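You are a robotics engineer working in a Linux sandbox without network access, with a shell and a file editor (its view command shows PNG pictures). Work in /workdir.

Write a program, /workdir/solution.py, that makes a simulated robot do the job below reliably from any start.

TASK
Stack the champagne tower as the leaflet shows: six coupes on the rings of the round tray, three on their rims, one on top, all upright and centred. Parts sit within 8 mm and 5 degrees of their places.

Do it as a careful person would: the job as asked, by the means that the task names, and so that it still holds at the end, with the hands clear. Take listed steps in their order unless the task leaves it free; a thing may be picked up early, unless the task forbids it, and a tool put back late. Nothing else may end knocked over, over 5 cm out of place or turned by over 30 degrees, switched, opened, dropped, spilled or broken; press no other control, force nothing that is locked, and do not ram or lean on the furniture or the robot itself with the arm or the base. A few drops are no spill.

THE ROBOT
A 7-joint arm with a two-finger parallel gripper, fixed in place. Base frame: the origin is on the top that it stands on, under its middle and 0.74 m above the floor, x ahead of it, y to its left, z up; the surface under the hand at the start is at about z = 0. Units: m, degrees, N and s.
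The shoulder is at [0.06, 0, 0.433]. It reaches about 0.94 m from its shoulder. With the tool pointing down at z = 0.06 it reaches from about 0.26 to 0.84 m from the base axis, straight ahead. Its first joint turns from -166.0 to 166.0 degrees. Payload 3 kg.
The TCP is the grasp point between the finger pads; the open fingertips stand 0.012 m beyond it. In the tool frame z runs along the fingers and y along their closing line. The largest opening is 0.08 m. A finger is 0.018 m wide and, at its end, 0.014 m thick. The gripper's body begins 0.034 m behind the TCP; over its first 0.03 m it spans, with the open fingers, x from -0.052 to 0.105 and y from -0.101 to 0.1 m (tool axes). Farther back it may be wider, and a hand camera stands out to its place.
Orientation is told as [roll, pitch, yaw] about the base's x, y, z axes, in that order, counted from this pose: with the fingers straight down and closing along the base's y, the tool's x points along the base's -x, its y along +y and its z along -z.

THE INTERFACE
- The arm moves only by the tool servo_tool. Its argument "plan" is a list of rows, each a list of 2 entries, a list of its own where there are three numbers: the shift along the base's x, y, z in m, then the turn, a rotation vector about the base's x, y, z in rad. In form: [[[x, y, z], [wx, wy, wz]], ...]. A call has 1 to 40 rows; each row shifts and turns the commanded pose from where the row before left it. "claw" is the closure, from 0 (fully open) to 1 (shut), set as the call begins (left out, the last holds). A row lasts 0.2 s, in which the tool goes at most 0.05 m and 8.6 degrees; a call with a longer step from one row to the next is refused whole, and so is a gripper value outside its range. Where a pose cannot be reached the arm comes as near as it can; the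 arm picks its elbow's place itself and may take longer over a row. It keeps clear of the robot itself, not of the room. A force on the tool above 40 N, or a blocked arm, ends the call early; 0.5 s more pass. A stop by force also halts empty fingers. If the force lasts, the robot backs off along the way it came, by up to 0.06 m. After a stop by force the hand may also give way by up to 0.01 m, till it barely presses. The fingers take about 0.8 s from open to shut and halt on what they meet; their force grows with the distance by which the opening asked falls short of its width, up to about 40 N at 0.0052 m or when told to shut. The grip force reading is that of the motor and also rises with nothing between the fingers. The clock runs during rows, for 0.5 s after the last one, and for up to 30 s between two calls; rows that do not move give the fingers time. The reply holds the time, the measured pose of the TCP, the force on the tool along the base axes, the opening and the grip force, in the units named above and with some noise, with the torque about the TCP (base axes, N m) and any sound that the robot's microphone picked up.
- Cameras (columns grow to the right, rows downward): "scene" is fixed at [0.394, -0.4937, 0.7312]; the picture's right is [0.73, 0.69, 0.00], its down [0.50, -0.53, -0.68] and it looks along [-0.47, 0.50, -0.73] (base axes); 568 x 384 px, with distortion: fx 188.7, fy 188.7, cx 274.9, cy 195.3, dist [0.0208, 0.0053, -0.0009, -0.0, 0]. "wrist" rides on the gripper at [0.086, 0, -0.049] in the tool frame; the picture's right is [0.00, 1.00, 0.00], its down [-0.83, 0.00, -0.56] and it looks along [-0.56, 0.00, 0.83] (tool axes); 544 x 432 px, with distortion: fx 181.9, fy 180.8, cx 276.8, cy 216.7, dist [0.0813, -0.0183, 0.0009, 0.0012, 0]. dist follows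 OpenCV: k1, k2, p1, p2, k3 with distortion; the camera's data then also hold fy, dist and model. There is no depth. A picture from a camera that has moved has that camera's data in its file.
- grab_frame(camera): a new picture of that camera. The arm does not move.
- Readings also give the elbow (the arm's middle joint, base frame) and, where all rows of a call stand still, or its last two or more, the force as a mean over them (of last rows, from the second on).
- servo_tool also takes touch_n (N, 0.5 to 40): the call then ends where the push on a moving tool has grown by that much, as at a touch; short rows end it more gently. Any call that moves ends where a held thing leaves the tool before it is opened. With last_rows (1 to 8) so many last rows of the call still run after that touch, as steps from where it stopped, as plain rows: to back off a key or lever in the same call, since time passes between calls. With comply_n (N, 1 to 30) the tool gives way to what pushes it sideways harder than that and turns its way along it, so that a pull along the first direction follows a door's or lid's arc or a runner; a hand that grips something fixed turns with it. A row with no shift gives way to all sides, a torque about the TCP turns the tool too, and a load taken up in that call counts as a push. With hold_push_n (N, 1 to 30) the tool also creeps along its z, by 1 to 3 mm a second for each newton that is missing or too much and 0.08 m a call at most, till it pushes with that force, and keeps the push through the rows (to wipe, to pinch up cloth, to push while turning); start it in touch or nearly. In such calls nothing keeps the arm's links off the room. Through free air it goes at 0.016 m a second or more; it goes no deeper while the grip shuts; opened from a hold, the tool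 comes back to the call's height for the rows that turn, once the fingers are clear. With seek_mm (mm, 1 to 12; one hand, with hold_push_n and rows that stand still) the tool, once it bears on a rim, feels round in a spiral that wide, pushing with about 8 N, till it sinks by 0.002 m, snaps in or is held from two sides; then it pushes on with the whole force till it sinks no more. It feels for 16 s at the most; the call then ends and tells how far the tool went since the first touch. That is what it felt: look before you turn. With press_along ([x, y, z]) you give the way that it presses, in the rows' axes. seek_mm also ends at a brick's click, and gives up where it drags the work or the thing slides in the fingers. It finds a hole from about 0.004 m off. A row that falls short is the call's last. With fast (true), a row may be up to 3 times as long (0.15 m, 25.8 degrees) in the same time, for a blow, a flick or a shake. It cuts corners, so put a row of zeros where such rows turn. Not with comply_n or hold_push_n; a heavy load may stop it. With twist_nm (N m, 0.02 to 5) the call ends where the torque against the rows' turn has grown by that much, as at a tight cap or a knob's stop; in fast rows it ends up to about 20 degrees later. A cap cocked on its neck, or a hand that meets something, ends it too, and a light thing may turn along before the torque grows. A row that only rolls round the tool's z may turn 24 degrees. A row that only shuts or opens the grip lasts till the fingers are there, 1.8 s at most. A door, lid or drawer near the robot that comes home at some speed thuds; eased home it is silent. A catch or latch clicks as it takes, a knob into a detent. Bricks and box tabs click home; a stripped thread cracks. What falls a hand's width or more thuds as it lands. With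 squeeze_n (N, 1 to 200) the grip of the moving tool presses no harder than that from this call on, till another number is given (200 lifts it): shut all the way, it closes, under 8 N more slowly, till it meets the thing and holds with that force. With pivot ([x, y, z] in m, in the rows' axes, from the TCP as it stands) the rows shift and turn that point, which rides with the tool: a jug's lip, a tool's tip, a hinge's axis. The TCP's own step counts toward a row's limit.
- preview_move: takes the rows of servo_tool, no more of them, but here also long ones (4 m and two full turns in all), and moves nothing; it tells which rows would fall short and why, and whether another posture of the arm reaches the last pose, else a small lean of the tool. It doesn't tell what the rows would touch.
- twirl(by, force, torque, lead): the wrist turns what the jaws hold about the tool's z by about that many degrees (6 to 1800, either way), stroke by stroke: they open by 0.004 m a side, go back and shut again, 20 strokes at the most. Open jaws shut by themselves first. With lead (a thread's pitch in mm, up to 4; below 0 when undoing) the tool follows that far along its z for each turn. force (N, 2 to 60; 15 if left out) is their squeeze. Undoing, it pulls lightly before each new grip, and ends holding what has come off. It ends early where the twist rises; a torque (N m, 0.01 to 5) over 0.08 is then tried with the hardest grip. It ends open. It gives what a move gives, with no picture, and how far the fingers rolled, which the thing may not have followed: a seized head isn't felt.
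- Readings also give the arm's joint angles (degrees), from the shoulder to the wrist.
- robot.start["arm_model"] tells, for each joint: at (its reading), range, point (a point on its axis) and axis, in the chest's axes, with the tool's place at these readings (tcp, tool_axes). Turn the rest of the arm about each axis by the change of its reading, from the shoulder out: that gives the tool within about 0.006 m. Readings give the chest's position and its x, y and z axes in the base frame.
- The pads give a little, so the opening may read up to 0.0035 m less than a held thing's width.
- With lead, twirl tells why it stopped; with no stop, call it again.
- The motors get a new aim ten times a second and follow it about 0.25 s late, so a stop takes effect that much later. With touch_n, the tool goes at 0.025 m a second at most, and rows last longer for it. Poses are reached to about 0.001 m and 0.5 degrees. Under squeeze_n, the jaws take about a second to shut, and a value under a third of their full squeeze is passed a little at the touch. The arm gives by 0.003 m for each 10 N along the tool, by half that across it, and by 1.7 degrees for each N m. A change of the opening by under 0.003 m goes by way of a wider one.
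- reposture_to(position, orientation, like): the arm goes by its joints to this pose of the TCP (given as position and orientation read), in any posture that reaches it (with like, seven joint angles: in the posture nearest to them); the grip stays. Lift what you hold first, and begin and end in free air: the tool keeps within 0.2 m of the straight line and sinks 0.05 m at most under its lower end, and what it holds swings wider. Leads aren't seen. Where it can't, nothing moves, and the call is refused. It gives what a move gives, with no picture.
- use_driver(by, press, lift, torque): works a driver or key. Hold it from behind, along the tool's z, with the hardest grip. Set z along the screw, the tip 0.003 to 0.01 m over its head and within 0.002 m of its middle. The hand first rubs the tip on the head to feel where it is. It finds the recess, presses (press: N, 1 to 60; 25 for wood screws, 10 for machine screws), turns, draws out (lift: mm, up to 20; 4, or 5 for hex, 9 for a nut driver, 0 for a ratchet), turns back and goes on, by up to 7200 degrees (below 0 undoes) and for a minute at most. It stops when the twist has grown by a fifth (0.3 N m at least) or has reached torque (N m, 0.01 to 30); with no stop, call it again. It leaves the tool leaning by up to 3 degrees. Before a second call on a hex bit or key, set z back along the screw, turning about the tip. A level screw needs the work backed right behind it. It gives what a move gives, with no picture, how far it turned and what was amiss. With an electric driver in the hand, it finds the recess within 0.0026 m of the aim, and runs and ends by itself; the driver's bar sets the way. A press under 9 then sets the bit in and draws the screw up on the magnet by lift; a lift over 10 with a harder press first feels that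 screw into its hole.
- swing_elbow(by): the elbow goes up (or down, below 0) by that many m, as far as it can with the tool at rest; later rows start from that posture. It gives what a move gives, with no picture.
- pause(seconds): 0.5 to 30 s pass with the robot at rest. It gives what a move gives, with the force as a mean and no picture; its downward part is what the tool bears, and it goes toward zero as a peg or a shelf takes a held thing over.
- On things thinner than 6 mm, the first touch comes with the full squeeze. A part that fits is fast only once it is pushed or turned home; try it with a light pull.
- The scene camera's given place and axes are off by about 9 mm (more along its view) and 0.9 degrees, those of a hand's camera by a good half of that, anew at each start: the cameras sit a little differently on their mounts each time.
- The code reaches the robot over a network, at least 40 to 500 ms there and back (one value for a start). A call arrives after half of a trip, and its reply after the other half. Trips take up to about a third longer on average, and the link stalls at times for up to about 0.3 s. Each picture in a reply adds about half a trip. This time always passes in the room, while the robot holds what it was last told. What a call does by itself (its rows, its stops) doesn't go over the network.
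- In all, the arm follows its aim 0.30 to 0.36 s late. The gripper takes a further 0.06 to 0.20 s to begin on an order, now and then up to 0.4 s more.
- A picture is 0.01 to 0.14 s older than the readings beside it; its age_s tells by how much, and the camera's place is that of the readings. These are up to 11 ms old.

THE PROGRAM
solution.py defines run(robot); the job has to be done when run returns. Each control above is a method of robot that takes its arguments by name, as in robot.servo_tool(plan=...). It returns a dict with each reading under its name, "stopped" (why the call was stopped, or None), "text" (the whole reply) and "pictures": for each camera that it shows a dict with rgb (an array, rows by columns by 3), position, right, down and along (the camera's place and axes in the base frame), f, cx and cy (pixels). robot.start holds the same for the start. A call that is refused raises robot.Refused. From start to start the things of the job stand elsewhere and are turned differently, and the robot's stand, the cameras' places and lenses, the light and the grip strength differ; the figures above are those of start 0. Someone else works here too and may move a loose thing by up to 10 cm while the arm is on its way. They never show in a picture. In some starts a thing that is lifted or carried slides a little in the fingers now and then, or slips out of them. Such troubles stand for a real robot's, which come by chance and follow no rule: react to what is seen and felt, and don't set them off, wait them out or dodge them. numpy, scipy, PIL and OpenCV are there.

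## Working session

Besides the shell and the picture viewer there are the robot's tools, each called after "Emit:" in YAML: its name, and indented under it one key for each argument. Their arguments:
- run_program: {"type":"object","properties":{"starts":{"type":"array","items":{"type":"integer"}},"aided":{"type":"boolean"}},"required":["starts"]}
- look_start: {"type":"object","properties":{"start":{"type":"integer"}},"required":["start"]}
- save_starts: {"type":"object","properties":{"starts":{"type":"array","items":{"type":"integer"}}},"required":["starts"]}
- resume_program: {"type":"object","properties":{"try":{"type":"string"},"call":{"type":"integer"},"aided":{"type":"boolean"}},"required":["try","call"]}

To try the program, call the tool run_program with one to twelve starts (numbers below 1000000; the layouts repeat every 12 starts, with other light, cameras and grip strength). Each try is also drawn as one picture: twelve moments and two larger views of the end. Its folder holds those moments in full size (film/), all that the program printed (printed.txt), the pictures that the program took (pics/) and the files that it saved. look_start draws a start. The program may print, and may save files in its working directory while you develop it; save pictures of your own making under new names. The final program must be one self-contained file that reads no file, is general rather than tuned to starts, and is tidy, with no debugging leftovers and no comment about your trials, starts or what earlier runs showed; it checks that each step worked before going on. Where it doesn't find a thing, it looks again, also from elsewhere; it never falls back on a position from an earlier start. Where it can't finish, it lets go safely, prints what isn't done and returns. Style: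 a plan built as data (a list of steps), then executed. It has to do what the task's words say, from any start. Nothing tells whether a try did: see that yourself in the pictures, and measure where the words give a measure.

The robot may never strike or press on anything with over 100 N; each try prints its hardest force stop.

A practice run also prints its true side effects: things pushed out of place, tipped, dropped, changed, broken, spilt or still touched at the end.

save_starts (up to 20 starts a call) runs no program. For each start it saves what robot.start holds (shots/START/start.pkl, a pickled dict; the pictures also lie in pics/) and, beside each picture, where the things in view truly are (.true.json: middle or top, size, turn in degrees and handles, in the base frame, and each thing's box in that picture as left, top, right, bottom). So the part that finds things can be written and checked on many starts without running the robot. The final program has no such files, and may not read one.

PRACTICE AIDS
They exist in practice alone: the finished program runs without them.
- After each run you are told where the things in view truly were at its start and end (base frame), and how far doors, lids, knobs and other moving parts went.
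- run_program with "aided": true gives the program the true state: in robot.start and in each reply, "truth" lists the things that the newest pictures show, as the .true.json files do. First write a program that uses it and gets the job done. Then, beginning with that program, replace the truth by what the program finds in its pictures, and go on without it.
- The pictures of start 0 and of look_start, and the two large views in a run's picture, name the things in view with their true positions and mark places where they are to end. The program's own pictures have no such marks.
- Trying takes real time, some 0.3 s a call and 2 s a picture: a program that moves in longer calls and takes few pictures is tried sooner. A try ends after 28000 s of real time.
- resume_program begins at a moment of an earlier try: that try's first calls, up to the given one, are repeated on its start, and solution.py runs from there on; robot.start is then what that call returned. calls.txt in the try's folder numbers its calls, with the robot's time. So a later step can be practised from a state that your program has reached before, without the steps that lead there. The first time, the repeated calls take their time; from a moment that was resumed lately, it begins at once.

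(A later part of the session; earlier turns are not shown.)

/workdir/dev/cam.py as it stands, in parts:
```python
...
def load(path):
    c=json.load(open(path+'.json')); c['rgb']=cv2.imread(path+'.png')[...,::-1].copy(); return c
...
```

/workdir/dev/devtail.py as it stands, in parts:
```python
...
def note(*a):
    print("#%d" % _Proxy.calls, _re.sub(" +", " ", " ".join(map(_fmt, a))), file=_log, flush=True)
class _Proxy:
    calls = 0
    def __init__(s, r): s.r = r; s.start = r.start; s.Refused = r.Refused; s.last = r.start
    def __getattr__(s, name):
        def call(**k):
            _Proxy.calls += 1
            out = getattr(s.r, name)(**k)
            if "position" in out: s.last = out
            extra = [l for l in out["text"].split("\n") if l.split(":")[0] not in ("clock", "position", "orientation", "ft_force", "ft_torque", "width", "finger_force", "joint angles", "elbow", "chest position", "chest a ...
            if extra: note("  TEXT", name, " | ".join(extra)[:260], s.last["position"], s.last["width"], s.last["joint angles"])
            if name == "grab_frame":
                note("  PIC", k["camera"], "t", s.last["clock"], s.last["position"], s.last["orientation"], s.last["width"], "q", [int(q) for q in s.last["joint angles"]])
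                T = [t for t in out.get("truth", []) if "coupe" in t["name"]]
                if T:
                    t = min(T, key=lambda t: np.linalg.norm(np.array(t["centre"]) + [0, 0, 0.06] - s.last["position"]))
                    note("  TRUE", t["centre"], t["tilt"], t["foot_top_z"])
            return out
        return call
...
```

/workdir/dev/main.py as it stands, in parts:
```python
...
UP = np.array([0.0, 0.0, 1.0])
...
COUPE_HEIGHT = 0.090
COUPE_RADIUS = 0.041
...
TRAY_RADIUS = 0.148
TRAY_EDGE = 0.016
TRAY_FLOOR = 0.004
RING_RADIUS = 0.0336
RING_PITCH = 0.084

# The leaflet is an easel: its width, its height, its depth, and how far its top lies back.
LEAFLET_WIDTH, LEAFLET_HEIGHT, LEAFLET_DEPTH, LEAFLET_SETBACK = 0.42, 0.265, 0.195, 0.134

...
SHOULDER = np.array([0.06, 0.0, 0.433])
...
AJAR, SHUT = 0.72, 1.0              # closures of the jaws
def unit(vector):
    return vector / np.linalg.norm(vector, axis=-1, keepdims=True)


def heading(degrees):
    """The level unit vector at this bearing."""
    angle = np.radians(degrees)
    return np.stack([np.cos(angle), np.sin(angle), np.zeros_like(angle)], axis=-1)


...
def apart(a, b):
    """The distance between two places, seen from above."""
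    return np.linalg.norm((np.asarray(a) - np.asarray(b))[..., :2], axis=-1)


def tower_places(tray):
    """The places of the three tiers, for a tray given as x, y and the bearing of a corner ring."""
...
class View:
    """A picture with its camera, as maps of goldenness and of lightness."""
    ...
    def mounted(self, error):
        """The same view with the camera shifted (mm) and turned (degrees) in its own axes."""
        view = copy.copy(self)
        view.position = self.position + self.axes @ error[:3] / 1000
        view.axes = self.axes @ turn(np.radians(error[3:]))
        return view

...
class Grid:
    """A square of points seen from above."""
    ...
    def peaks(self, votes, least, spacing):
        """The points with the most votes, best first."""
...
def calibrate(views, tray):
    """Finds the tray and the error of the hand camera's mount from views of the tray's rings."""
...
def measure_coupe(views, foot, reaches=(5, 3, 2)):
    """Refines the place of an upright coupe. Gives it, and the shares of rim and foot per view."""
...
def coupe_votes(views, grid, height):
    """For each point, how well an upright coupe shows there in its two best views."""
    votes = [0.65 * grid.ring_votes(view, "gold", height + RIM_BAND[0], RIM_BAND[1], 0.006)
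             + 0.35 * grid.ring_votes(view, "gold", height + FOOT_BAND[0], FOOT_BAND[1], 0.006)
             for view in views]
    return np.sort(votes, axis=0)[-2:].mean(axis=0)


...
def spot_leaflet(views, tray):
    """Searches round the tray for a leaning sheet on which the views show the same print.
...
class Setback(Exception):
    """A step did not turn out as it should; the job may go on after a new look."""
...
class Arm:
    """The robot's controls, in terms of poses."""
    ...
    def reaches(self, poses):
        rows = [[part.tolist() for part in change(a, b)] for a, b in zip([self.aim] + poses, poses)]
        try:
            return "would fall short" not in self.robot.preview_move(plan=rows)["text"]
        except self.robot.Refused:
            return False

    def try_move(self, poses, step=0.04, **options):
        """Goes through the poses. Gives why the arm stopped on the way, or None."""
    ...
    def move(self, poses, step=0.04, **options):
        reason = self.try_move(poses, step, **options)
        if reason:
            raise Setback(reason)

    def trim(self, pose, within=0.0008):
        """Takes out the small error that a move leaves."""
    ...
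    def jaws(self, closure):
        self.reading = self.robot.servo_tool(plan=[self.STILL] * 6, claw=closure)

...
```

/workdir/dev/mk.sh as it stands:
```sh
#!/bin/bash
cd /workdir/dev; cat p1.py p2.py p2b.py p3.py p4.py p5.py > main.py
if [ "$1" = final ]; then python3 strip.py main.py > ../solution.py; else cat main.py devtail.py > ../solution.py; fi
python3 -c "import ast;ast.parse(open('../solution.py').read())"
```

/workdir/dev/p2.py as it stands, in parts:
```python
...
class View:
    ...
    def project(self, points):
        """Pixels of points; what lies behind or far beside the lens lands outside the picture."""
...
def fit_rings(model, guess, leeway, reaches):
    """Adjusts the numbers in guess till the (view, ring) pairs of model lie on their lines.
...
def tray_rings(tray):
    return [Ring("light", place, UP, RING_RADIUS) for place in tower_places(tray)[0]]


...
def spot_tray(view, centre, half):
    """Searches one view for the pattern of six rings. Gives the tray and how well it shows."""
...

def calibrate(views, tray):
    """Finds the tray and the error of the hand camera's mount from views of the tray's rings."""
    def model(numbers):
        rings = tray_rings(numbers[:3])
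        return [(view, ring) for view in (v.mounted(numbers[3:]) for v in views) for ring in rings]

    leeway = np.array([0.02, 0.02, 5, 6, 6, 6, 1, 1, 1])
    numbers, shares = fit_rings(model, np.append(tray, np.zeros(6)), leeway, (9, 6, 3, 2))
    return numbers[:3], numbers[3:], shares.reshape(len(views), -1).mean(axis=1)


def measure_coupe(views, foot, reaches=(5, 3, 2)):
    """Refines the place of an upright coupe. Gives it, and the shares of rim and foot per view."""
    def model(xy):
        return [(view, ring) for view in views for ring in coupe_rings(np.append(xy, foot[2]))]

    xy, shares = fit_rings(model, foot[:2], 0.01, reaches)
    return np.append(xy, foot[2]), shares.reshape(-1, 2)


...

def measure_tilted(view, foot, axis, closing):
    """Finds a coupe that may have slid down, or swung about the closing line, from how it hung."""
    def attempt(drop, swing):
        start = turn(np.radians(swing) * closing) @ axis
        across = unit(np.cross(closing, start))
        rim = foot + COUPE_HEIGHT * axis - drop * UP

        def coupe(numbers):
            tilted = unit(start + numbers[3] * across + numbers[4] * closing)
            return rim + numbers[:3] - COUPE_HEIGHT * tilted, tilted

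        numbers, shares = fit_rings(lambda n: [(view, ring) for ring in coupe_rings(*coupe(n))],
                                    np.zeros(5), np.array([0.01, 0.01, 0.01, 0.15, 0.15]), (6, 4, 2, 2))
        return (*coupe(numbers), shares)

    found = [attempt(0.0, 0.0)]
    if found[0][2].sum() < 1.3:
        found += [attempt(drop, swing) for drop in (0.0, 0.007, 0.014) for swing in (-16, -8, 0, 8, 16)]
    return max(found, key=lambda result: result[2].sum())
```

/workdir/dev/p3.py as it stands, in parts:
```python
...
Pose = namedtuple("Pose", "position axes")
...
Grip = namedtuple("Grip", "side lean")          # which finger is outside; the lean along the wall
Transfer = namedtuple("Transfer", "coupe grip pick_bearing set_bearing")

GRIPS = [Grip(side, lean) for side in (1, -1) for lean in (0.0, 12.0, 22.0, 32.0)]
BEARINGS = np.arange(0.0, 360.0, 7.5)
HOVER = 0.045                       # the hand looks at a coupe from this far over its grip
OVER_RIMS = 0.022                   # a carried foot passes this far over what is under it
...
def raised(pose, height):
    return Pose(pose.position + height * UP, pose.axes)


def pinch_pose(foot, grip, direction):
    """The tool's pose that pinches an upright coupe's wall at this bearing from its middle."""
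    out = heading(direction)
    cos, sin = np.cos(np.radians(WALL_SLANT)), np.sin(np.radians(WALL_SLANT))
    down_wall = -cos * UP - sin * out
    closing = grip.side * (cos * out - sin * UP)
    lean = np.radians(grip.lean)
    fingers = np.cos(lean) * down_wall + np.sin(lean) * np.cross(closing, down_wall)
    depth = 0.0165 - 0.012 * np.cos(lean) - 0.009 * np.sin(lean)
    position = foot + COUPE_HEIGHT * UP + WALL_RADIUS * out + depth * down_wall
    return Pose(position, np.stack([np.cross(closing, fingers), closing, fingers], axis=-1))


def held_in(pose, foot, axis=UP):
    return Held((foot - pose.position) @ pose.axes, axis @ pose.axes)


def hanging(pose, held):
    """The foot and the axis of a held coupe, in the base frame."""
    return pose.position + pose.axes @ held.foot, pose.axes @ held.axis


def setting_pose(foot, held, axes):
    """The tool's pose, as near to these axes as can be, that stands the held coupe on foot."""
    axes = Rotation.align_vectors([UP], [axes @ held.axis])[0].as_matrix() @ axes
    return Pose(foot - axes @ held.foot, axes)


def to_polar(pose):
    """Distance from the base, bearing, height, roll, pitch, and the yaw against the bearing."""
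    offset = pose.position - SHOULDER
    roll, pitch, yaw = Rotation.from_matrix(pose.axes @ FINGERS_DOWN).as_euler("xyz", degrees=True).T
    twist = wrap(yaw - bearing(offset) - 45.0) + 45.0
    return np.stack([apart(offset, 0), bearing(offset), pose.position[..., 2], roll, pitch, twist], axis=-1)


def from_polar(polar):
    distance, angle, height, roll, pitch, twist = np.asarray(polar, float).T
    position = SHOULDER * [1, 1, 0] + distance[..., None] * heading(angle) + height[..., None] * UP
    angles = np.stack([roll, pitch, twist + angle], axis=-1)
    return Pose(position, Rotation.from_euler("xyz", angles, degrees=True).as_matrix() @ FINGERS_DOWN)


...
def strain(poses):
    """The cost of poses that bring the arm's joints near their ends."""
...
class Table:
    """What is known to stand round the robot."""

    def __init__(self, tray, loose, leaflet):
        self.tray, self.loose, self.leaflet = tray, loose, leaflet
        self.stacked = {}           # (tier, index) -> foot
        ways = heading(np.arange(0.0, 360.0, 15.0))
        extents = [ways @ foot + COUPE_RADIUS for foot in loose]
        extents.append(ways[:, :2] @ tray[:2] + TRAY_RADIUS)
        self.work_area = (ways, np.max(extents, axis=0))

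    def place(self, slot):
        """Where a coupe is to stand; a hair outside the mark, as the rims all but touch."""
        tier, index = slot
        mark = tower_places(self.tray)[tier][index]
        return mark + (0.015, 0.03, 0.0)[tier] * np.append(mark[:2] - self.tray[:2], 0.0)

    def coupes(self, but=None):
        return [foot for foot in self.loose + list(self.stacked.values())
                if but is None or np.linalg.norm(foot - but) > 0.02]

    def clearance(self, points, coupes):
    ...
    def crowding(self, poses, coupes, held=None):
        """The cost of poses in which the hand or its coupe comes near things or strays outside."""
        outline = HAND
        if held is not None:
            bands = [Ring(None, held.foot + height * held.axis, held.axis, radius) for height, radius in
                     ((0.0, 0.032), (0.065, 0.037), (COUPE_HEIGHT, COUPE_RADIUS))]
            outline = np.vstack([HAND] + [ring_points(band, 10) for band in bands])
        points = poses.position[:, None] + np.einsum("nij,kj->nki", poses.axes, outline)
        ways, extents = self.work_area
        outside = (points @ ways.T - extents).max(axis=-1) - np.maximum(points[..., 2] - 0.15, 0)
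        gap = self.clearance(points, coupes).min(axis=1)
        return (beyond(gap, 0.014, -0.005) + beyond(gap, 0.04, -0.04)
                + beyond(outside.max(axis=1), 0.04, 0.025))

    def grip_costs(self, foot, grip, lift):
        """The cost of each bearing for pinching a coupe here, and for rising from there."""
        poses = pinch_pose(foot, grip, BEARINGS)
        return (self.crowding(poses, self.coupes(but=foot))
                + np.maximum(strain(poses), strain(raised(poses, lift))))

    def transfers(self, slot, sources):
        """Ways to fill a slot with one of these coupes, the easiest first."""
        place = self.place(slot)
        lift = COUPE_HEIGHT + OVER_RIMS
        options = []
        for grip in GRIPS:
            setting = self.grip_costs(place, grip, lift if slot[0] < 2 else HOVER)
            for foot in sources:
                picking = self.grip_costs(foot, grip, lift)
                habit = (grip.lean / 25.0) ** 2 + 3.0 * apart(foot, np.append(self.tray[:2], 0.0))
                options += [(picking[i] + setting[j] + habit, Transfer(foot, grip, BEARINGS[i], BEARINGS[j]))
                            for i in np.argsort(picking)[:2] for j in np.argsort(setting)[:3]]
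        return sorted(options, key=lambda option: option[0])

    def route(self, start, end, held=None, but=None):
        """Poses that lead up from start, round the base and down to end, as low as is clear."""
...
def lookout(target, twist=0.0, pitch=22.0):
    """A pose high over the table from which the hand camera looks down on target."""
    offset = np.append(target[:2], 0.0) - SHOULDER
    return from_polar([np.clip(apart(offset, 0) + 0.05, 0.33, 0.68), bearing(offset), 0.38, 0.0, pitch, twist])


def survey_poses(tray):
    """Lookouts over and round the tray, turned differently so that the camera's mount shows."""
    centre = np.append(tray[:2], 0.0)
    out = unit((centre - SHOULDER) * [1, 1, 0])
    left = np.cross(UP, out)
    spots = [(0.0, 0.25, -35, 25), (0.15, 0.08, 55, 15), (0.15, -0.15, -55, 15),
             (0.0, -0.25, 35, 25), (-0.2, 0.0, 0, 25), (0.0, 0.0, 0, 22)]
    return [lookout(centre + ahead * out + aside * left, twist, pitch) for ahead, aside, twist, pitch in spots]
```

```bash
cd /workdir/dev; cat t1.py; sed -i 's/^TRAY_FLOOR = 0.004/TRAY_FLOOR = 0.005/' p1.py; ./mk.sh; cat > t5.py <<'E'
import sys,glob,json,time
from main import *
from cam import load
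def pics(run,cam='wrist'): return sorted(f[:-4] for f in glob.glob(f'../runs/{run}/pics/*_{cam}.png'))
if __name__=='__main__':
    P=pics('008_start2')[1:7]; V=[View(load(p)) for p in P]
    tray,m,sh=calibrate(V,np.array([.463,-.306,95])); print(tray,m,sh)
    V=[v.mounted(m) for v in V]
    g=Grid(tray,0.6,0.002); votes=coupe_votes(V,g,0.0)
    for p in g.peaks(votes,0.2,0.05)[:14]:
        f,sh=measure_coupe(V,p); print(np.round(f,3),round(votes[apart(g.flat,p)<1e-4][0],2),np.round(np.sort(sh@[.65,.35])[::-1],2))
E
python3 t5.py
```

```text
exec(open('p1.py').read()+open('p2.py').read())
import pickle,time,sys
def loadrun(s):
    d=f'../runs/006_start{s}/'
    st=pickle.load(open(d+'start.pkl','rb')); S=[pickle.load(open(d+f'snap{i:02d}.pkl','rb')) for i in range(1,7)]
    tr={}
    for r,l in S:
        for t in r['truth']: tr[tuple(t['centre'])]=t
    return st,[View(r['pictures']['wrist']) for r,l in S],list(tr.values())
STARTS=[12,13,15,16,18,19,20,22,23]
np.set_printoptions(precision=4,suppress=True,linewidth=170)
if __name__=='__main__':
  for s in STARTS:
    st,V,tr=loadrun(s); T=[t for t in tr if 'tray' in t['name']][0]
    t0=time.time()
    tray,sc=spot_tray(View(st['pictures']['scene']),np.array([0.3,0]),0.75); t1=time.time()
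    tray2,sc2=spot_tray(V[0],tray,0.2)
    tray3,m,sh=calibrate(V,tray2); t2=time.time()
    print(s,T['centre'],(T['yaw']-90)%120,tray,round(sc,2),tray2,round(sc2,2),tray3,np.round(m,2),np.round(sh,2),round(t1-t0,1),round(t2-t1,1))
    def model(n):
        mid=np.array([n[0],n[1],TRAY_FLOOR+n[9]/1000]);c=heading(n[2]+np.array([0,120,240.]))*n[10]/1000/np.sqrt(3)
        return [(v,Ring('light',p,UP,n[11]/1000)) for v in (w.mounted(n[3:9]) for w in V) for p in mid+np.vstack([2*c,-c])]
    n,sh=fit_rings(model,np.r_[tray3,m,0,87,35],np.array([.02,.02,5,6,6,6,1,1,1,.01,5,5]),(3,2,2))
    print('    free',np.round(n[3:],2),sh.mean())
[ 0.46319185 -0.30570369 94.74779987] [ 5.84322485e+00  3.81933399e+00 -2.83373894e+00 -7.97375419e-02
  4.34276288e-03 -1.21346124e-01] [1.         0.97222222 1.         0.99722222 1.         1.        ]
[ 0.23  -0.194  0.   ] 0.74 [0.66 0.64 0.63 0.56 0.33 0.03]
[ 0.228 -0.303  0.   ] 0.69 [0.68 0.61 0.43 0.42 0.25 0.  ]
[ 0.107 -0.446  0.   ] 0.69 [0.66 0.57 0.56 0.53 0.   0.  ]
[ 0.684 -0.315  0.   ] 0.68 [0.77 0.75 0.74 0.69 0.56 0.52]
[ 0.235 -0.43   0.   ] 0.68 [0.65 0.59 0.57 0.51 0.11 0.  ]
[ 0.811 -0.325  0.   ] 0.65 [0.73 0.63 0.55 0.34 0.03 0.03]
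[ 0.699 -0.153  0.   ] 0.63 [0.68 0.66 0.65 0.57 0.26 0.  ]
[ 0.693 -0.42   0.   ] 0.57 [0.72 0.7  0.69 0.49 0.26 0.21]
[ 0.108 -0.271  0.   ] 0.53 [0.45 0.43 0.38 0.12 0.1  0.  ]
[ 0.828 -0.2    0.   ] 0.49 [0.54 0.48 0.36 0.25 0.16 0.  ]
[ 0.5   -0.281  0.   ] 0.23 [0.31 0.26 0.16 0.15 0.08 0.01]
[ 0.547 -0.349  0.   ] 0.22 [0.2  0.18 0.17 0.15 0.03 0.  ]
[ 0.42  -0.289  0.   ] 0.22 [0.28 0.22 0.2  0.18 0.16 0.05]
[ 0.47  -0.357  0.   ] 0.21 [0.26 0.24 0.24 0.21 0.09 0.  ]
```

```bash
cd /workdir/dev; cat > t6.py <<'E'
from t5 import *
P=pics('008_start2')[1:7]; C=[load(p) for p in P]; V=[View(c) for c in C]
tray,m,sh=calibrate(V,np.array([.463,-.306,95])); V=[v.mounted(m) for v in V]
out=[]
for c,v in zip(C,V):
    q=v.project(np.array([.108,-.271,.05])); 
    im=cv2.getRectSubPix(c['rgb'],(80,80),tuple(map(float,q)))
    g=cv2.getRectSubPix(v.maps['gold'],(80,80),tuple(map(float,q)))
    g=np.repeat(np.clip((g-0.05)*400,0,255).astype(np.uint8)[...,None],3,2)
    out.append(cv2.resize(np.vstack([im,g]),None,fx=3,fy=3,interpolation=cv2.INTER_CUBIC))
cv2.imwrite('a.png',np.hstack(out)[...,::-1])
print(measure_coupe(V,np.array([.108,-.271,0])))
E
python3 t6.py
```

```text
(array([ 0.10838256, -0.27142704,  0.        ]), array([[0.        , 0.28333333],
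       [0.        , 0.        ],
       [0.38333333, 0.38333333],
       [0.53333333, 0.26666667],
       [0.55      , 0.2       ],
       [0.        , 0.35      ]]))
```

View /workdir/dev/a.png

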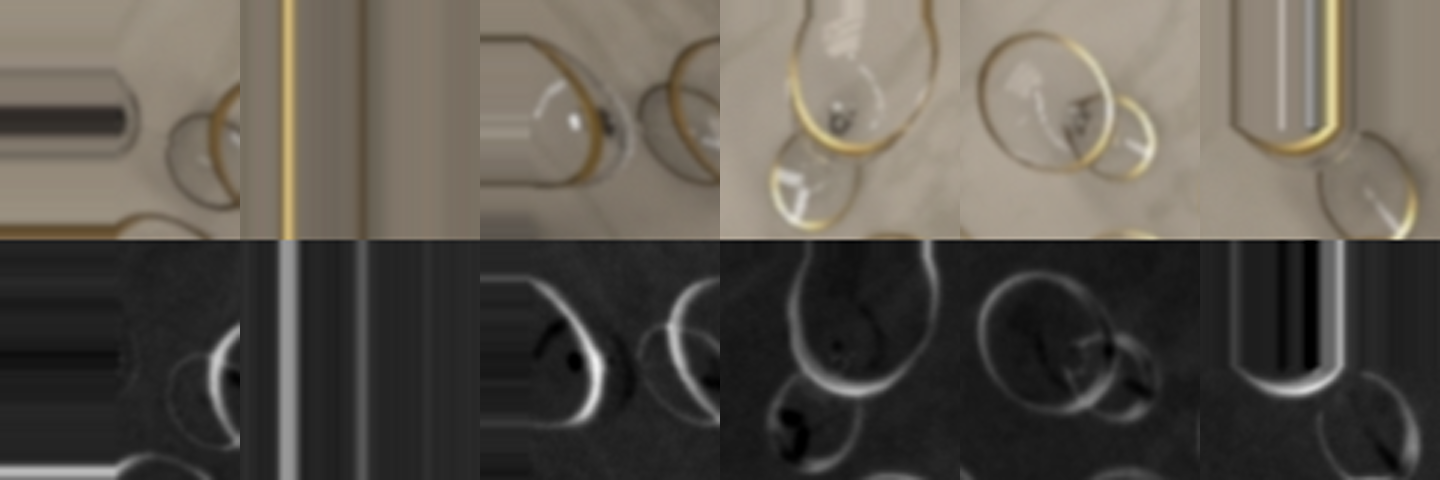

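```bash
cd /workdir/dev; python3 - <<'E'
import re
s=open('p2.py').read()
s=s.replace('''def calibrate(views, tray):
    """Finds the tray and the error of the hand camera's mount from views of the tray's rings."""
    def model(numbers):
        rings = tray_rings(numbers[:3])
        return [(view, ring) for view in (v.mounted(numbers[3:]) for v in views) for ring in rings]

    leeway = np.array([0.02, 0.02, 5, 6, 6, 6, 1, 1, 1])
    numbers, shares = fit_rings(model, np.append(tray, np.zeros(6)), leeway, (9, 6, 3, 2))
    return numbers[:3], numbers[3:], shares.reshape(len(views), -1).mean(axis=1)
''','''def calibrate(views, tray):
    """Finds the tray and the error of the hand camera's mount from views of the tray's rings."""
    def model(numbers):
        rings = tray_rings(numbers[:3])
        return [(view, ring) for view in (v.mounted(numbers[3:]) for v in views) for ring in rings]

    leeway = np.array([0.02, 0.02, 5, 6, 6, 6, 1, 1, 1])
    numbers, shares = fit_rings(model, np.append(tray, np.zeros(6)), leeway, (9, 6, 3, 2))
    return numbers[:3], numbers[3:], shares.reshape(len(views), -1).mean(axis=1)


def measure_tray(views, tray):
    """Refines the tray's place. Gives it, and the share of its rings that each view shows."""
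    def model(numbers):
        return [(view, ring) for view in views for ring in tray_rings(numbers)]

    tray, shares = fit_rings(model, tray, np.array([0.005, 0.005, 3.0]), (3, 2))
    return tray, shares.reshape(len(views), -1).mean(axis=1)
''')
s=s.replace('''def measure_tilted(''','''def find_coupes(views, centre, half, height):
    """The upright coupes that stand at this height within a square, each with how well it shows."""
    grid = Grid(centre, half, 0.002)
    found = []
    for peak in grid.peaks(coupe_votes(views, grid, height), 0.3, 0.05):
        foot, shares = measure_coupe(views, peak + height * UP)
        found.append((np.sort(shares @ [0.65, 0.35])[-2:].mean(), foot))
    return [(quality, foot) for quality, foot in found if quality > 0.4]


def count_coupes(views, tray):
    """The feet of the coupes on the table, on the tray and on each other; ten at the most."""
    found = [item for item in find_coupes(views, tray, 0.6, 0.0) if apart(item[1][:2], tray[:2]) > TRAY_RADIUS]
    for places, half in zip(tower_places(tray), (TRAY_RADIUS, 0.08, 0.03)):
        tier = [item for item in find_coupes(views, tray, half, places[0, 2])
                if apart(item[1][:2], tray[:2]) <= half]
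        found += tier
        if len(tier) < 3:
            break
    note("count", [round(q, 2) for q, f in found])
    found.sort(key=lambda item: -item[0])
    feet = []
    for _, foot in found:
        if all(np.linalg.norm(foot - other) > 0.07 for other in feet):
            feet.append(foot)
    return feet[:len(SLOTS)]


def measure_tilted(''')
open('p2.py','w').write(s)
s=open('p1.py').read()
s=s.replace('''RING_PITCH = 0.084
''','''RING_PITCH = 0.084
SLOTS = [(tier, index) for tier, count in enumerate((6, 3, 1)) for index in range(count)]
TOLERANCE = 0.005                   # a coupe farther from its mark is set again
''')
open('p1.py','w').write(s)
s=open('p3.py').read()
s=s.replace('''Transfer = namedtuple("Transfer", "coupe grip pick_bearing set_bearing")''','''Transfer = namedtuple("Transfer", "source target grip pick_bearing set_bearing")''')
s=s.replace('''    def __init__(self, tray, loose, leaflet):
        self.tray, self.loose, self.leaflet = tray, loose, leaflet
        self.stacked = {}           # (tier, index) -> foot
        ways = heading(np.arange(0.0, 360.0, 15.0))
        extents = [ways @ foot + COUPE_RADIUS for foot in loose]
        extents.append(ways[:, :2] @ tray[:2] + TRAY_RADIUS)
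        self.work_area = (ways, np.max(extents, axis=0))

    def place(self, slot):
        """Where a coupe is to stand; a hair outside the mark, as the rims all but touch."""
        tier, index = slot
        mark = tower_places(self.tray)[tier][index]
        return mark + (0.015, 0.03, 0.0)[tier] * np.append(mark[:2] - self.tray[:2], 0.0)

    def coupes(self, but=None):
        return [foot for foot in self.loose + list(self.stacked.values())
                if but is None or np.linalg.norm(foot - but) > 0.02]
''','''    WAYS = heading(np.arange(0.0, 360.0, 15.0))

    def __init__(self):
        self.tray = self.leaflet = None
        self.feet = []
        self.extents = np.full(len(self.WAYS), -np.inf)     # the outline of the area with coupes

    def update(self, tray, feet):
        self.tray, self.feet = tray, feet
        extents = [self.WAYS @ foot + COUPE_RADIUS for foot in feet]
        self.extents = np.max(extents + [self.extents, self.WAYS[:, :2] @ tray[:2] + TRAY_RADIUS], axis=0)

    def mark(self, slot):
        return tower_places(self.tray)[slot[0]][slot[1]]

    def place(self, slot):
        """Where a coupe is set: a hair outside its mark, as the rims all but touch."""
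        mark = self.mark(slot)
        return mark + (0.015, 0.03, 0.0)[slot[0]] * np.append(mark[:2] - self.tray[:2], 0.0)

    def coupes(self, but=None):
        return [foot for foot in self.feet if foot is not but]

    def covered(self, foot):
        return any(apart(foot, other) < 2 * COUPE_RADIUS and other[2] > foot[2] + 0.05 for other in self.feet)

    def settled(self, foot, slot):
        """Whether a coupe stands well enough on a mark; one that bears others is left if it may be."""
        return np.linalg.norm(foot - self.mark(slot)) < (1.6 if self.covered(foot) else 1.0) * TOLERANCE

    def open_slots(self):
        """The marks without a coupe: tier by tier, those with a coupe in the way first, then the nearest."""
        slots = [slot for slot in SLOTS if not any(self.settled(foot, slot) for foot in self.feet)]
        return sorted(slots, key=lambda slot: (slot[0], not self.in_the_way(slot), apart(self.mark(slot), SHOULDER)))

    def spare(self):
        return [foot for foot in self.feet if not any(self.settled(foot, slot) for slot in SLOTS)]

    def in_the_way(self, slot):
        return [foot for foot in self.spare() if np.linalg.norm(foot - self.mark(slot)) < 2 * COUPE_RADIUS]
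''')
s=s.replace('''        ways, extents = self.work_area
        outside = (points @ ways.T - extents).max(axis=-1)''','''        outside = (points @ self.WAYS.T - self.extents).max(axis=-1)''')
s=s.replace('''    def grip_costs(self, foot, grip, lift):
        """The cost of each bearing for pinching a coupe here, and for rising from there."""
        poses = pinch_pose(foot, grip, BEARINGS)
        return (self.crowding(poses, self.coupes(but=foot))
                + np.maximum(strain(poses), strain(raised(poses, lift))))

    def transfers(self, slot, sources):
        """Ways to fill a slot with one of these coupes, the easiest first."""
        place = self.place(slot)
        lift = COUPE_HEIGHT + OVER_RIMS
        options = []
        for grip in GRIPS:
            setting = self.grip_costs(place, grip, lift if slot[0] < 2 else HOVER)
            for foot in sources:
                picking = self.grip_costs(foot, grip, lift)
                habit = (grip.lean / 25.0) ** 2 + 3.0 * apart(foot, np.append(self.tray[:2], 0.0))
                options += [(picking[i] + setting[j] + habit, Transfer(foot, grip, BEARINGS[i], BEARINGS[j]))
                            for i in np.argsort(picking)[:2] for j in np.argsort(setting)[:3]]
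        return sorted(options, key=lambda option: option[0])
''','''    def grip_costs(self, foot, grip, lift, but):
        """The cost of each bearing for pinching a coupe here, and for rising from there."""
        poses = pinch_pose(foot, grip, BEARINGS)
        return self.crowding(poses, self.coupes(but)) + np.maximum(strain(poses), strain(raised(poses, lift)))

    def transfers(self, slot):
        """Ways to fill a slot, the easiest first."""
        place = self.place(slot)
        blocking = sorted(self.in_the_way(slot), key=lambda foot: apart(foot, place))[:1]
        sources = [foot for foot in blocking or self.spare() if not self.covered(foot)]
        lift = COUPE_HEIGHT + OVER_RIMS
        options = []
        for grip in GRIPS:
            setting = self.grip_costs(place, grip, lift if slot[0] < 2 else HOVER, blocking[0] if blocking else None)
            for foot in sources:
                picking = self.grip_costs(foot, grip, lift, foot)
                habit = (grip.lean / 25.0) ** 2 + 3.0 * apart(foot[:2], self.tray[:2])
                options += [(picking[i] + setting[j] + habit, Transfer(foot, place, grip, BEARINGS[i], BEARINGS[j]))
                            for i in np.argsort(picking)[:2] for j in np.argsort(setting)[:3]]
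        return sorted(options, key=lambda option: option[0])
''')
s=s[:s.index('def survey_poses')]+'''def lookouts(tray, spots):
    """Lookouts given by how far they lie beyond the tray and to its left, their twist and pitch."""
    centre = np.append(tray[:2], 0.0)
    out = unit((centre - SHOULDER) * [1, 1, 0])
    left = np.cross(UP, out)
    return [lookout(centre + ahead * out + aside * left, twist, pitch) for ahead, aside, twist, pitch in spots]


NEAR_SPOTS = [(0.0, 0.25, -35, 25), (0.15, 0.08, 55, 15), (0.15, -0.15, -55, 15),
              (0.0, -0.25, 35, 25), (-0.2, 0.0, 0, 25), (0.0, 0.0, 20, 22)]
FAR_SPOTS = [(-0.2, -0.3, -20, 20), (0.1, -0.35, 0, 25), (0.35, 0.0, 0, 35), (0.1, 0.35, 0, 25),
             (-0.2, 0.3, 20, 20), (0.0, 0.05, -40, 22)]
'''
open('p3.py','w').write(s)
E
cat > p5.py <<'E'

# --------------------------------------------------------------------------------------- the job

class Job:
    """The steps of the job, and what is known between them."""

    def __init__(self, robot):
        self.arm, self.table = Arm(robot), Table()
        self.mount = None           # the error of the hand camera's mount
        self.transfer = None        # the move of a coupe that is under way
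        self.held = None            # how that coupe hangs in the fingers
        self.blocked = []           # poses that the arm failed to take

    def view(self):
        view = self.arm.view()
        return view if self.mount is None else view.mounted(self.mount)

    def look_from(self, poses):
        views = []
        for pose in poses:
            first, last = to_polar(self.arm.aim), to_polar(pose)
            first[2] = last[2]
            way = [from_polar(row) for row in np.linspace(first, last, 7)]
            self.arm.move(way)
            views.append(self.view())
        return views

    def find_tray(self):
        """Finds the bare tray by its rings, and from them how the hand camera sits."""
        tray, score = spot_tray(self.arm.view("scene"), np.array([0.3, 0.0]), 0.75)
        self.mount = None
        views = self.look_from(lookouts(tray, NEAR_SPOTS))
        tray, score = spot_tray(views[-1], tray, 0.2)
        tray, mount, shares = calibrate(views, tray)
        note("tray", tray, mount, shares, score)
        if np.sort(shares)[1] < 0.6:
            raise Setback("the tray's rings do not show")
        self.mount = mount
        views = [view.mounted(mount) for view in views]
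        self.table.leaflet = spot_leaflet(views, tray)
        return tray, views

    def survey(self):
        """Finds the tray and the coupes, from further lookouts if some are missing."""
        tray = self.table.tray
        if tray is not None:
            views = self.look_from(lookouts(tray, NEAR_SPOTS))
            again, shares = measure_tray(views, tray)
            note("tray again", again, again - tray, shares)
            if np.sort(shares)[-2] < 0.3:
                tray = None
        if tray is None:
            tray, views = self.find_tray()
        feet = count_coupes(views, tray)
        if len(feet) < len(SLOTS):
            feet = count_coupes(views + self.look_from(lookouts(tray, FAR_SPOTS)), tray)
        self.table.update(tray, feet)
        note("survey", len(feet), self.table.open_slots(), [min((1000 * (f - self.table.mark(s)) for f in feet), key=np.linalg.norm)[:2] for s in SLOTS if s not in self.table.open_slots()])

    def pick_pose(self):
        return pinch_pose(self.transfer.source, self.transfer.grip, self.transfer.pick_bearing)

    def put_pose(self):
        _, target, grip, _, direction = self.transfer
        pose = pinch_pose(target, grip, direction)
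        return pose if self.held is None else setting_pose(target, self.held, pose.axes)

    def choose(self, slot):
        """Settles on a coupe and a grip with which the whole move is in reach."""
        table, arm = self.table, self.arm
        for n, (cost, transfer) in enumerate(table.transfers(slot)[:40]):
            pick = pinch_pose(transfer.source, transfer.grip, transfer.pick_bearing)
            put = pinch_pose(transfer.target, transfer.grip, transfer.set_bearing)
            way = table.route(arm.aim, raised(pick, HOVER))
            carry = table.route(raised(pick, 0.03), raised(put, OVER_RIMS), held_in(pick, transfer.source), transfer.source)
            if arm.reaches(way + [pick] + carry + [put, raised(put, HOVER)]):
                self.transfer = transfer
                note("CHOOSE", slot, n, cost, transfer, to_polar(pick), to_polar(put), carry[0].position[2])
                return
        raise Setback("no coupe for the next place is in reach")

    def approach(self, slot):
        self.arm.move(self.table.route(self.arm.aim, raised(self.pick_pose(), HOVER)), claw=AJAR)

    def sight(self, slot):
        """Measures the coupe from close by, since it may have been moved meanwhile."""
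        view, source = self.view(), self.transfer.source
        foot, shares = measure_coupe([view], source, (8, 4, 2))
        note("sight", foot, foot - source, shares)
        if shares[0, 0] < 0.4:
            raise Setback("the coupe is no longer where it stood")
        self.table.feet = self.table.coupes(but=source) + [foot]
        self.transfer = self.transfer._replace(source=foot)

    def pinch(self, slot):
        pick = self.pick_pose()
        before = drawn_out(pick, 0.024)
        self.arm.move([before], 0.012)
        self.arm.trim(before)
        self.arm.move([pick], 0.005, touch_n=3.0)
        self.arm.jaws(SHUT)
        note("pinch", self.arm.pose.position - pick.position, self.arm.reading["width"], self.arm.reading["finger_force"], self.arm.reading["ft_force"])
        if not self.arm.gripping:
            raise Setback("the fingers missed the coupe's wall")
        self.held = held_in(self.arm.pose, self.transfer.source)
        self.table.feet = self.table.coupes(but=self.transfer.source)

    def check_hold(self):
        """Measures how the coupe hangs now."""
        if not self.arm.gripping:
            raise Setback("the coupe slipped out")
        view, pose = self.view(), self.arm.pose
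        foot, axis, shares = measure_tilted(view, *hanging(pose, self.held), pose.axes[:, 1])
        note("hold", foot + 0.045 * axis, "tilt", np.degrees(np.arccos(axis[2])), "rim", held_in(pose, foot + 0.09 * axis).foot, axis @ pose.axes, shares, self.arm.reading["width"])
        if shares.sum() < 0.8:
            raise Setback("the coupe does not show in the fingers")
        self.held = held_in(pose, foot, axis)

    def lift(self, slot):
        self.arm.move([raised(self.arm.aim, 0.03)], 0.01)
        self.check_hold()

    def carry(self, slot):
        way = self.table.route(self.arm.aim, raised(self.put_pose(), OVER_RIMS), self.held)
        self.arm.move(way[:-1], 0.03)
        self.check_hold()

    def lower(self, slot):
        above = raised(self.put_pose(), 0.04)
        if self.arm.aim.position[2] > above.position[2] + 0.01:
            self.arm.move([Pose(np.append(above.position[:2], self.arm.aim.position[2]), above.axes), above], 0.015)
            self.check_hold()
            self.arm.trim(raised(self.put_pose(), 0.04))
        self.arm.move([raised(self.put_pose(), 0.012)], 0.006, touch_n=3.0)
        self.check_hold()
        self.arm.trim(raised(self.put_pose(), 0.01))

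    def set_down(self, slot):
        put = self.put_pose()
        reason = self.arm.try_move([raised(put, -0.005)], 0.001, touch_n=1.6)
        note("touch", reason and reason[:60], self.arm.pose.position - put.position, self.arm.reading["ft_force"], self.arm.reading["width"])

    def let_go(self, slot=None):
        self.arm.jaws(AJAR)
        self.held = None
        self.arm.move([drawn_out(self.arm.aim, 0.02), raised(self.arm.aim, HOVER)], 0.01)

    def check_stand(self, slot):
        foot, shares = measure_coupe([self.view()], self.transfer.target)
        note("stand", self.transfer.target, foot - self.transfer.target, shares)
        self.transfer = None
        if shares[0, 0] < 0.4 or not self.table.settled(foot, slot):
            raise Setback("the coupe does not stand on its mark")
        self.table.feet.append(foot)

    def inspect(self, slot):
        """Looks the table over again, and makes sure of every tier up to this slot's."""
        self.survey()
        if any(tier <= slot[0] for tier, _ in self.table.open_slots()):
            raise Setback("a coupe of the tower is off its mark")

    def free_hand(self):
        """Stands a held coupe back where it came from, and draws the fingers out."""
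        if self.held is not None and self.arm.gripping:
            source, _, _, direction, _ = self.transfer
            self.transfer = self.transfer._replace(target=source, set_bearing=direction)
            for step in (Job.carry, Job.lower, Job.set_down):
                step(self, None)
        if self.transfer is not None:
            self.let_go()
            self.transfer = None


TRANSFER = [Job.choose, Job.approach, Job.sight, Job.pinch, Job.lift, Job.carry, Job.lower,
            Job.set_down, Job.let_go, Job.check_stand]
ATTEMPTS = 5


def build_plan(slots):
    """The steps that fill these slots; each tier is inspected before the next is begun."""
    plan = []
    for slot, following in zip(slots, slots[1:] + [None]):
        plan += [(step, slot) for step in TRANSFER]
        if following is None or following[0] != slot[0]:
            plan.append((Job.inspect, slot))
    return plan


def run(robot):
    job = Job(robot)
    for _ in range(ATTEMPTS):
        try:
            job.free_hand()
            job.survey()
            for step, slot in build_plan(job.table.open_slots()):
                step(job, slot)
            print("The tower stands.")
            return
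        except (Setback, robot.Refused) as reason:
            note("SETBACK", reason, job.arm.reading["position"], job.arm.reading["width"])
            print("Setback:", str(reason)[:80])
    print("Not done.")
E
python3 - <<'E'
s=open('/workdir/dev/p3.py').read()
s=s.replace('''def pinch_pose(''','''def drawn_out(pose, distance):
    """The pose moved up along the wall that lies between the fingers."""
    closing = pose.axes[:, 1]
    return Pose(pose.position + distance * unit(UP - closing[2] * closing), pose.axes)


def pinch_pose(''',1)
open('/workdir/dev/p3.py','w').write(s)
s=open('/workdir/dev/devtail.py').read()
s=s.replace('''                    note("  TRUE", t["centre"], t["tilt"], t["foot_top_z"])
''','''                    if np.linalg.norm(np.array(t["centre"]) + [0, 0, 0.06] - s.last["position"]) < 0.15: note("  TRUE", t["centre"], t["tilt"], t["foot_top_z"])
                for t in out.get("truth", []):
                    key = (t["name"], np.array(t["centre"] + [t["tilt"] / 1000]))
                    if not any(n == key[0] and np.linalg.norm(c - key[1]) < 0.0025 for n, c in s.seen):
                        s.seen.append(key)
                        if ("coupe" not in t["name"] or np.linalg.norm(np.array(t["centre"]) + [0, 0, 0.045] - s.last["position"]) > 0.07) and (s.last["clock"] > 1): note("  NEW", t["name"], t["centre"], t["tilt"])
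''').replace("s.last = r.start\n","s.last = r.start; s.seen = []\n",1)
open('/workdir/dev/devtail.py','w').write(s)
E
./mk.sh; cat > t7.py <<'E'
import main
from t5 import *
main.note=lambda *a: print(*a)
P=pics('008_start2')[1:7]; V=[View(load(p)) for p in P]
tray,m,sh=calibrate(V,np.array([.463,-.306,95])); V=[v.mounted(m) for v in V]
t=time.time(); feet=count_coupes(V,tray); print(time.time()-t)
T=Table(); T.update(tray,feet); T.leaflet=spot_leaflet(V,tray); print(T.open_slots()); t=time.time(); print(T.transfers(T.open_slots()[0])[0],time.time()-t); print(measure_tray(V,tray))
E
python3 t7.py
```

```text
count [np.float64(0.65), np.float64(0.65), np.float64(0.62), np.float64(0.76), np.float64(0.62), np.float64(0.68), np.float64(0.67), np.float64(0.71), np.float64(0.44), np.float64(0.51)]
2.2345187664031982
[(0, 0), (0, 5), (0, 1), (0, 4), (0, 3), (0, 2), (1, 0), (1, 1), (1, 2), (2, 0)]
(np.float64(0.7551923678186859), Transfer(source=array([ 0.68375331, -0.31464215,  0.        ]), target=array([ 0.45504317, -0.20759173,  0.005     ]), grip=Grip(side=-1, lean=0.0), pick_bearing=np.float64(195.0), set_bearing=np.float64(240.0))) 0.3128385543823242
(array([ 0.46319258, -0.30570491, 94.74941142]), array([1.        , 0.97222222, 1.        , 0.99722222, 1.        ,
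       1.        ]))
```

Emit:
run_program:
  starts: [2,0,3]
  aided: true

```text
start 2: the program ran to its end; ended at 387 s after 209 calls; force stops 0; side effects: pressed on wally- with the arm or base; picture: runs/009_start2/film.png
truly, at the start (base frame, m): tower tray middle [0.463, -0.306, 0.008], turned -175.0 degrees; champagne coupe middle [0.698, -0.154, 0.045], turned 170.0 degrees; champagne coupe middle [0.683, -0.315, 0.045], turned 174.0 degrees; champagne coupe middle [0.691, -0.42, 0.045], turned 177.0 degrees; champagne coupe middle [0.828, -0.201, 0.045], turned 161.0 degrees; champagne coupe middle [0.81, -0.325, 0.045], turned -159.0 degrees; champagne coupe middle [0.231, -0.194, 0.045], turned 178.0 degrees; champagne coupe middle [0.229, -0.304, 0.045], turned -169.0 degrees; champagne coupe middle [0.235, -0.43, 0.045], turned 180.0 degrees; champagne coupe middle [0.109, -0.273, 0.045], turned 177.0 degrees; champagne coupe middle [0.107, -0.446, 0.045], turned 157.0 degrees; leaflet middle [0.46, -0.582, 0.133], turned 180.0 degrees
truly, at the end (base frame, m): tower tray middle [0.463, -0.306, 0.008], turned -175.0 degrees; champagne coupe middle [0.467, -0.356, 0.05], turned 176.0 degrees; champagne coupe middle [0.454, -0.208, 0.05], turned -142.0 degrees; champagne coupe middle [0.418, -0.285, 0.05], turned -148.0 degrees; champagne coupe middle [0.828, -0.201, 0.045], turned 161.0 degrees; champagne coupe middle [0.81, -0.325, 0.045], turned -159.0 degrees; champagne coupe middle [0.553, -0.349, 0.05], turned -121.0 degrees; champagne coupe middle [0.504, -0.279, 0.05], turned -170.0 degrees; champagne coupe middle [0.383, -0.363, 0.05], turned 150.0 degrees; champagne coupe middle [0.109, -0.273, 0.045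], turned 177.0 degrees; champagne coupe middle [0.107, -0.446, 0.045], turned 157.0 degrees; leaflet middle [0.46, -0.582, 0.133], turned 180.0 degrees
Setback: stopped in row 9: the arm was blocked (hand on something outside); the commanded
Setback: stopped in row 9: the arm was blocked (hand on something outside); the commanded
Setback: stopped in row 9: the arm was blocked (hand on something outside); the commanded
Setback: stopped in row 9: the arm was blocked (hand on something outside); the commanded
Setback: stopped in row 9: the arm was blocked (hand on something outside); the commanded
Not done.

start 0: the program ran to its end; ended at 509 s after 269 calls; force stops 0; side effects: none; picture: runs/009_start0/film.png
truly, at the start (base frame, m): tower tray middle [0.299, -0.039, 0.008], turned -84.0 degrees; champagne coupe middle [0.226, 0.185, 0.045], turned -90.0 degrees; champagne coupe middle [0.326, 0.196, 0.045], turned -96.0 degrees; champagne coupe middle [0.43, 0.185, 0.045], turned -90.0 degrees; champagne coupe middle [0.25, 0.311, 0.045], turned -105.0 degrees; champagne coupe middle [0.406, 0.309, 0.045], turned -96.0 degrees; champagne coupe middle [0.155, -0.277, 0.045], turned -89.0 degrees; champagne coupe middle [0.279, -0.27, 0.045], turned -80.0 degrees; champagne coupe middle [0.43, -0.265, 0.045], turned -90.0 degrees; champagne coupe middle [0.226, -0.374, 0.045], turned -90.0 degrees; champagne coupe middle [0.43, -0.372, 0.045], turned -86.0 degrees; leaflet middle [0.582, -0.04, 0.133], turned -90.0 degrees
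truly, at the end (base frame, m): tower tray middle [0.299, -0.039, 0.008], turned -84.0 degrees; champagne coupe middle [0.349, -0.035, 0.05], turned -152.0 degrees; champagne coupe middle [0.277, -0.086, 0.05], turned -90.0 degrees; champagne coupe middle [0.356, -0.119, 0.05], turned -159.0 degrees; champagne coupe middle [0.3, -0.041, 0.23], turned -81.0 degrees; champagne coupe middle [0.318, 0.007, 0.14], turned -50.0 degrees; champagne coupe middle [0.201, -0.049, 0.05], turned -110.0 degrees; champagne coupe middle [0.337, 0.05, 0.05], turned -132.0 degrees; champagne coupe middle [0.249, -0.044, 0.14], turned -90.0 degrees; champagne coupe middle [0.326, -0.081, 0.14], turned 17.0 degrees; leaflet middle [0.582, -0.04, 0.133], turned -90.0 degrees
Setback: stopped in row 9: the arm was blocked (hand on something outside); the commanded
Setback: stopped in row 5: the arm was blocked; the commanded pose is now the measured on
Setback: stopped in row 5: the arm was blocked; the commanded pose is now the measured on
Setback: stopped in row 3: the arm was blocked; the commanded pose is now the measured on
Setback: stopped in row 5: the arm was blocked; the commanded pose is now the measured on
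Not done.

start 3: the program ran to its end; ended at 678 s after 336 calls; force stops 0; side effects: pressed on wally- with the arm or base; picture: runs/009_start3/film.png
truly, at the start (base frame, m): tower tray middle [0.547, 0.103, 0.008], turned -137.0 degrees; champagne coupe middle [0.628, 0.324, 0.045], turned -125.0 degrees; champagne coupe middle [0.711, 0.258, 0.045], turned -135.0 degrees; champagne coupe middle [0.78, 0.193, 0.045], turned -137.0 degrees; champagne coupe middle [0.709, 0.426, 0.045], turned -102.0 degrees; champagne coupe middle [0.835, 0.33, 0.045], turned -113.0 degrees; champagne coupe middle [0.257, 0.048, 0.045], turned -106.0 degrees; champagne coupe middle [0.387, -0.049, 0.045], turned -145.0 degrees; champagne coupe middle [0.461, -0.117, 0.045], turned -135.0 degrees; champagne coupe middle [0.255, -0.116, 0.045], turned -127.0 degrees; champagne coupe middle [0.379, -0.234, 0.045], turned -123.0 degrees; leaflet middle [0.737, -0.086, 0.133], turned -135.0 degrees; gin miniature middle [0.247, -0.339, 0.051], turned -135.0 degrees; gold-rimmed flute middle [0.184, -0.262, 0.072], turned -135.0 degrees; champagne piccolo middle [0.184, -0.403, 0.095], turned -135.0 degrees; gold-rimmed flute middle [0.113, -0.332, 0.072], turned -135.0 degrees
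truly, at the end (base frame, m): tower tray middle [0.547, 0.103, 0.008], turned -137.0 degrees; champagne coupe middle [0.561, 0.148, 0.05], turned -60.0 degrees; champagne coupe middle [0.518, 0.008, 0.05], turned -121.0 degrees; champagne coupe middle [0.579, 0.067, 0.05], turned 125.0 degrees; champagne coupe middle [0.512, 0.138, 0.14], turned -84.0 degrees; champagne coupe middle [0.545, 0.102, 0.23], turned 117.0 degrees; champagne coupe middle [0.595, 0.113, 0.14], turned -116.0 degrees; champagne coupe middle [0.498, 0.094, 0.05], turned -99.0 degrees; champagne coupe middle [0.479, 0.174, 0.05], turned -98.0 degrees; champagne coupe middle [0.532, 0.056, 0.14], turned -145.0 degrees; champagne coupe middle [0.641, 0.126, 0.05], turned -110.0 degrees; leaflet middle [0.737, -0.086, 0.133], turned -135.0 degrees
Setback: stopped in row 8: the arm was blocked (hand on something outside); the commanded
Setback: stopped in row 8: the arm was blocked (hand on something outside); the commanded
Setback: stopped in row 8: the arm was blocked (hand on something outside); the commanded
Setback: stopped in row 8: the arm was blocked (hand on something outside); the commanded
Setback: stopped in row 8: the arm was blocked (hand on something outside); the commanded
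Not done.
```

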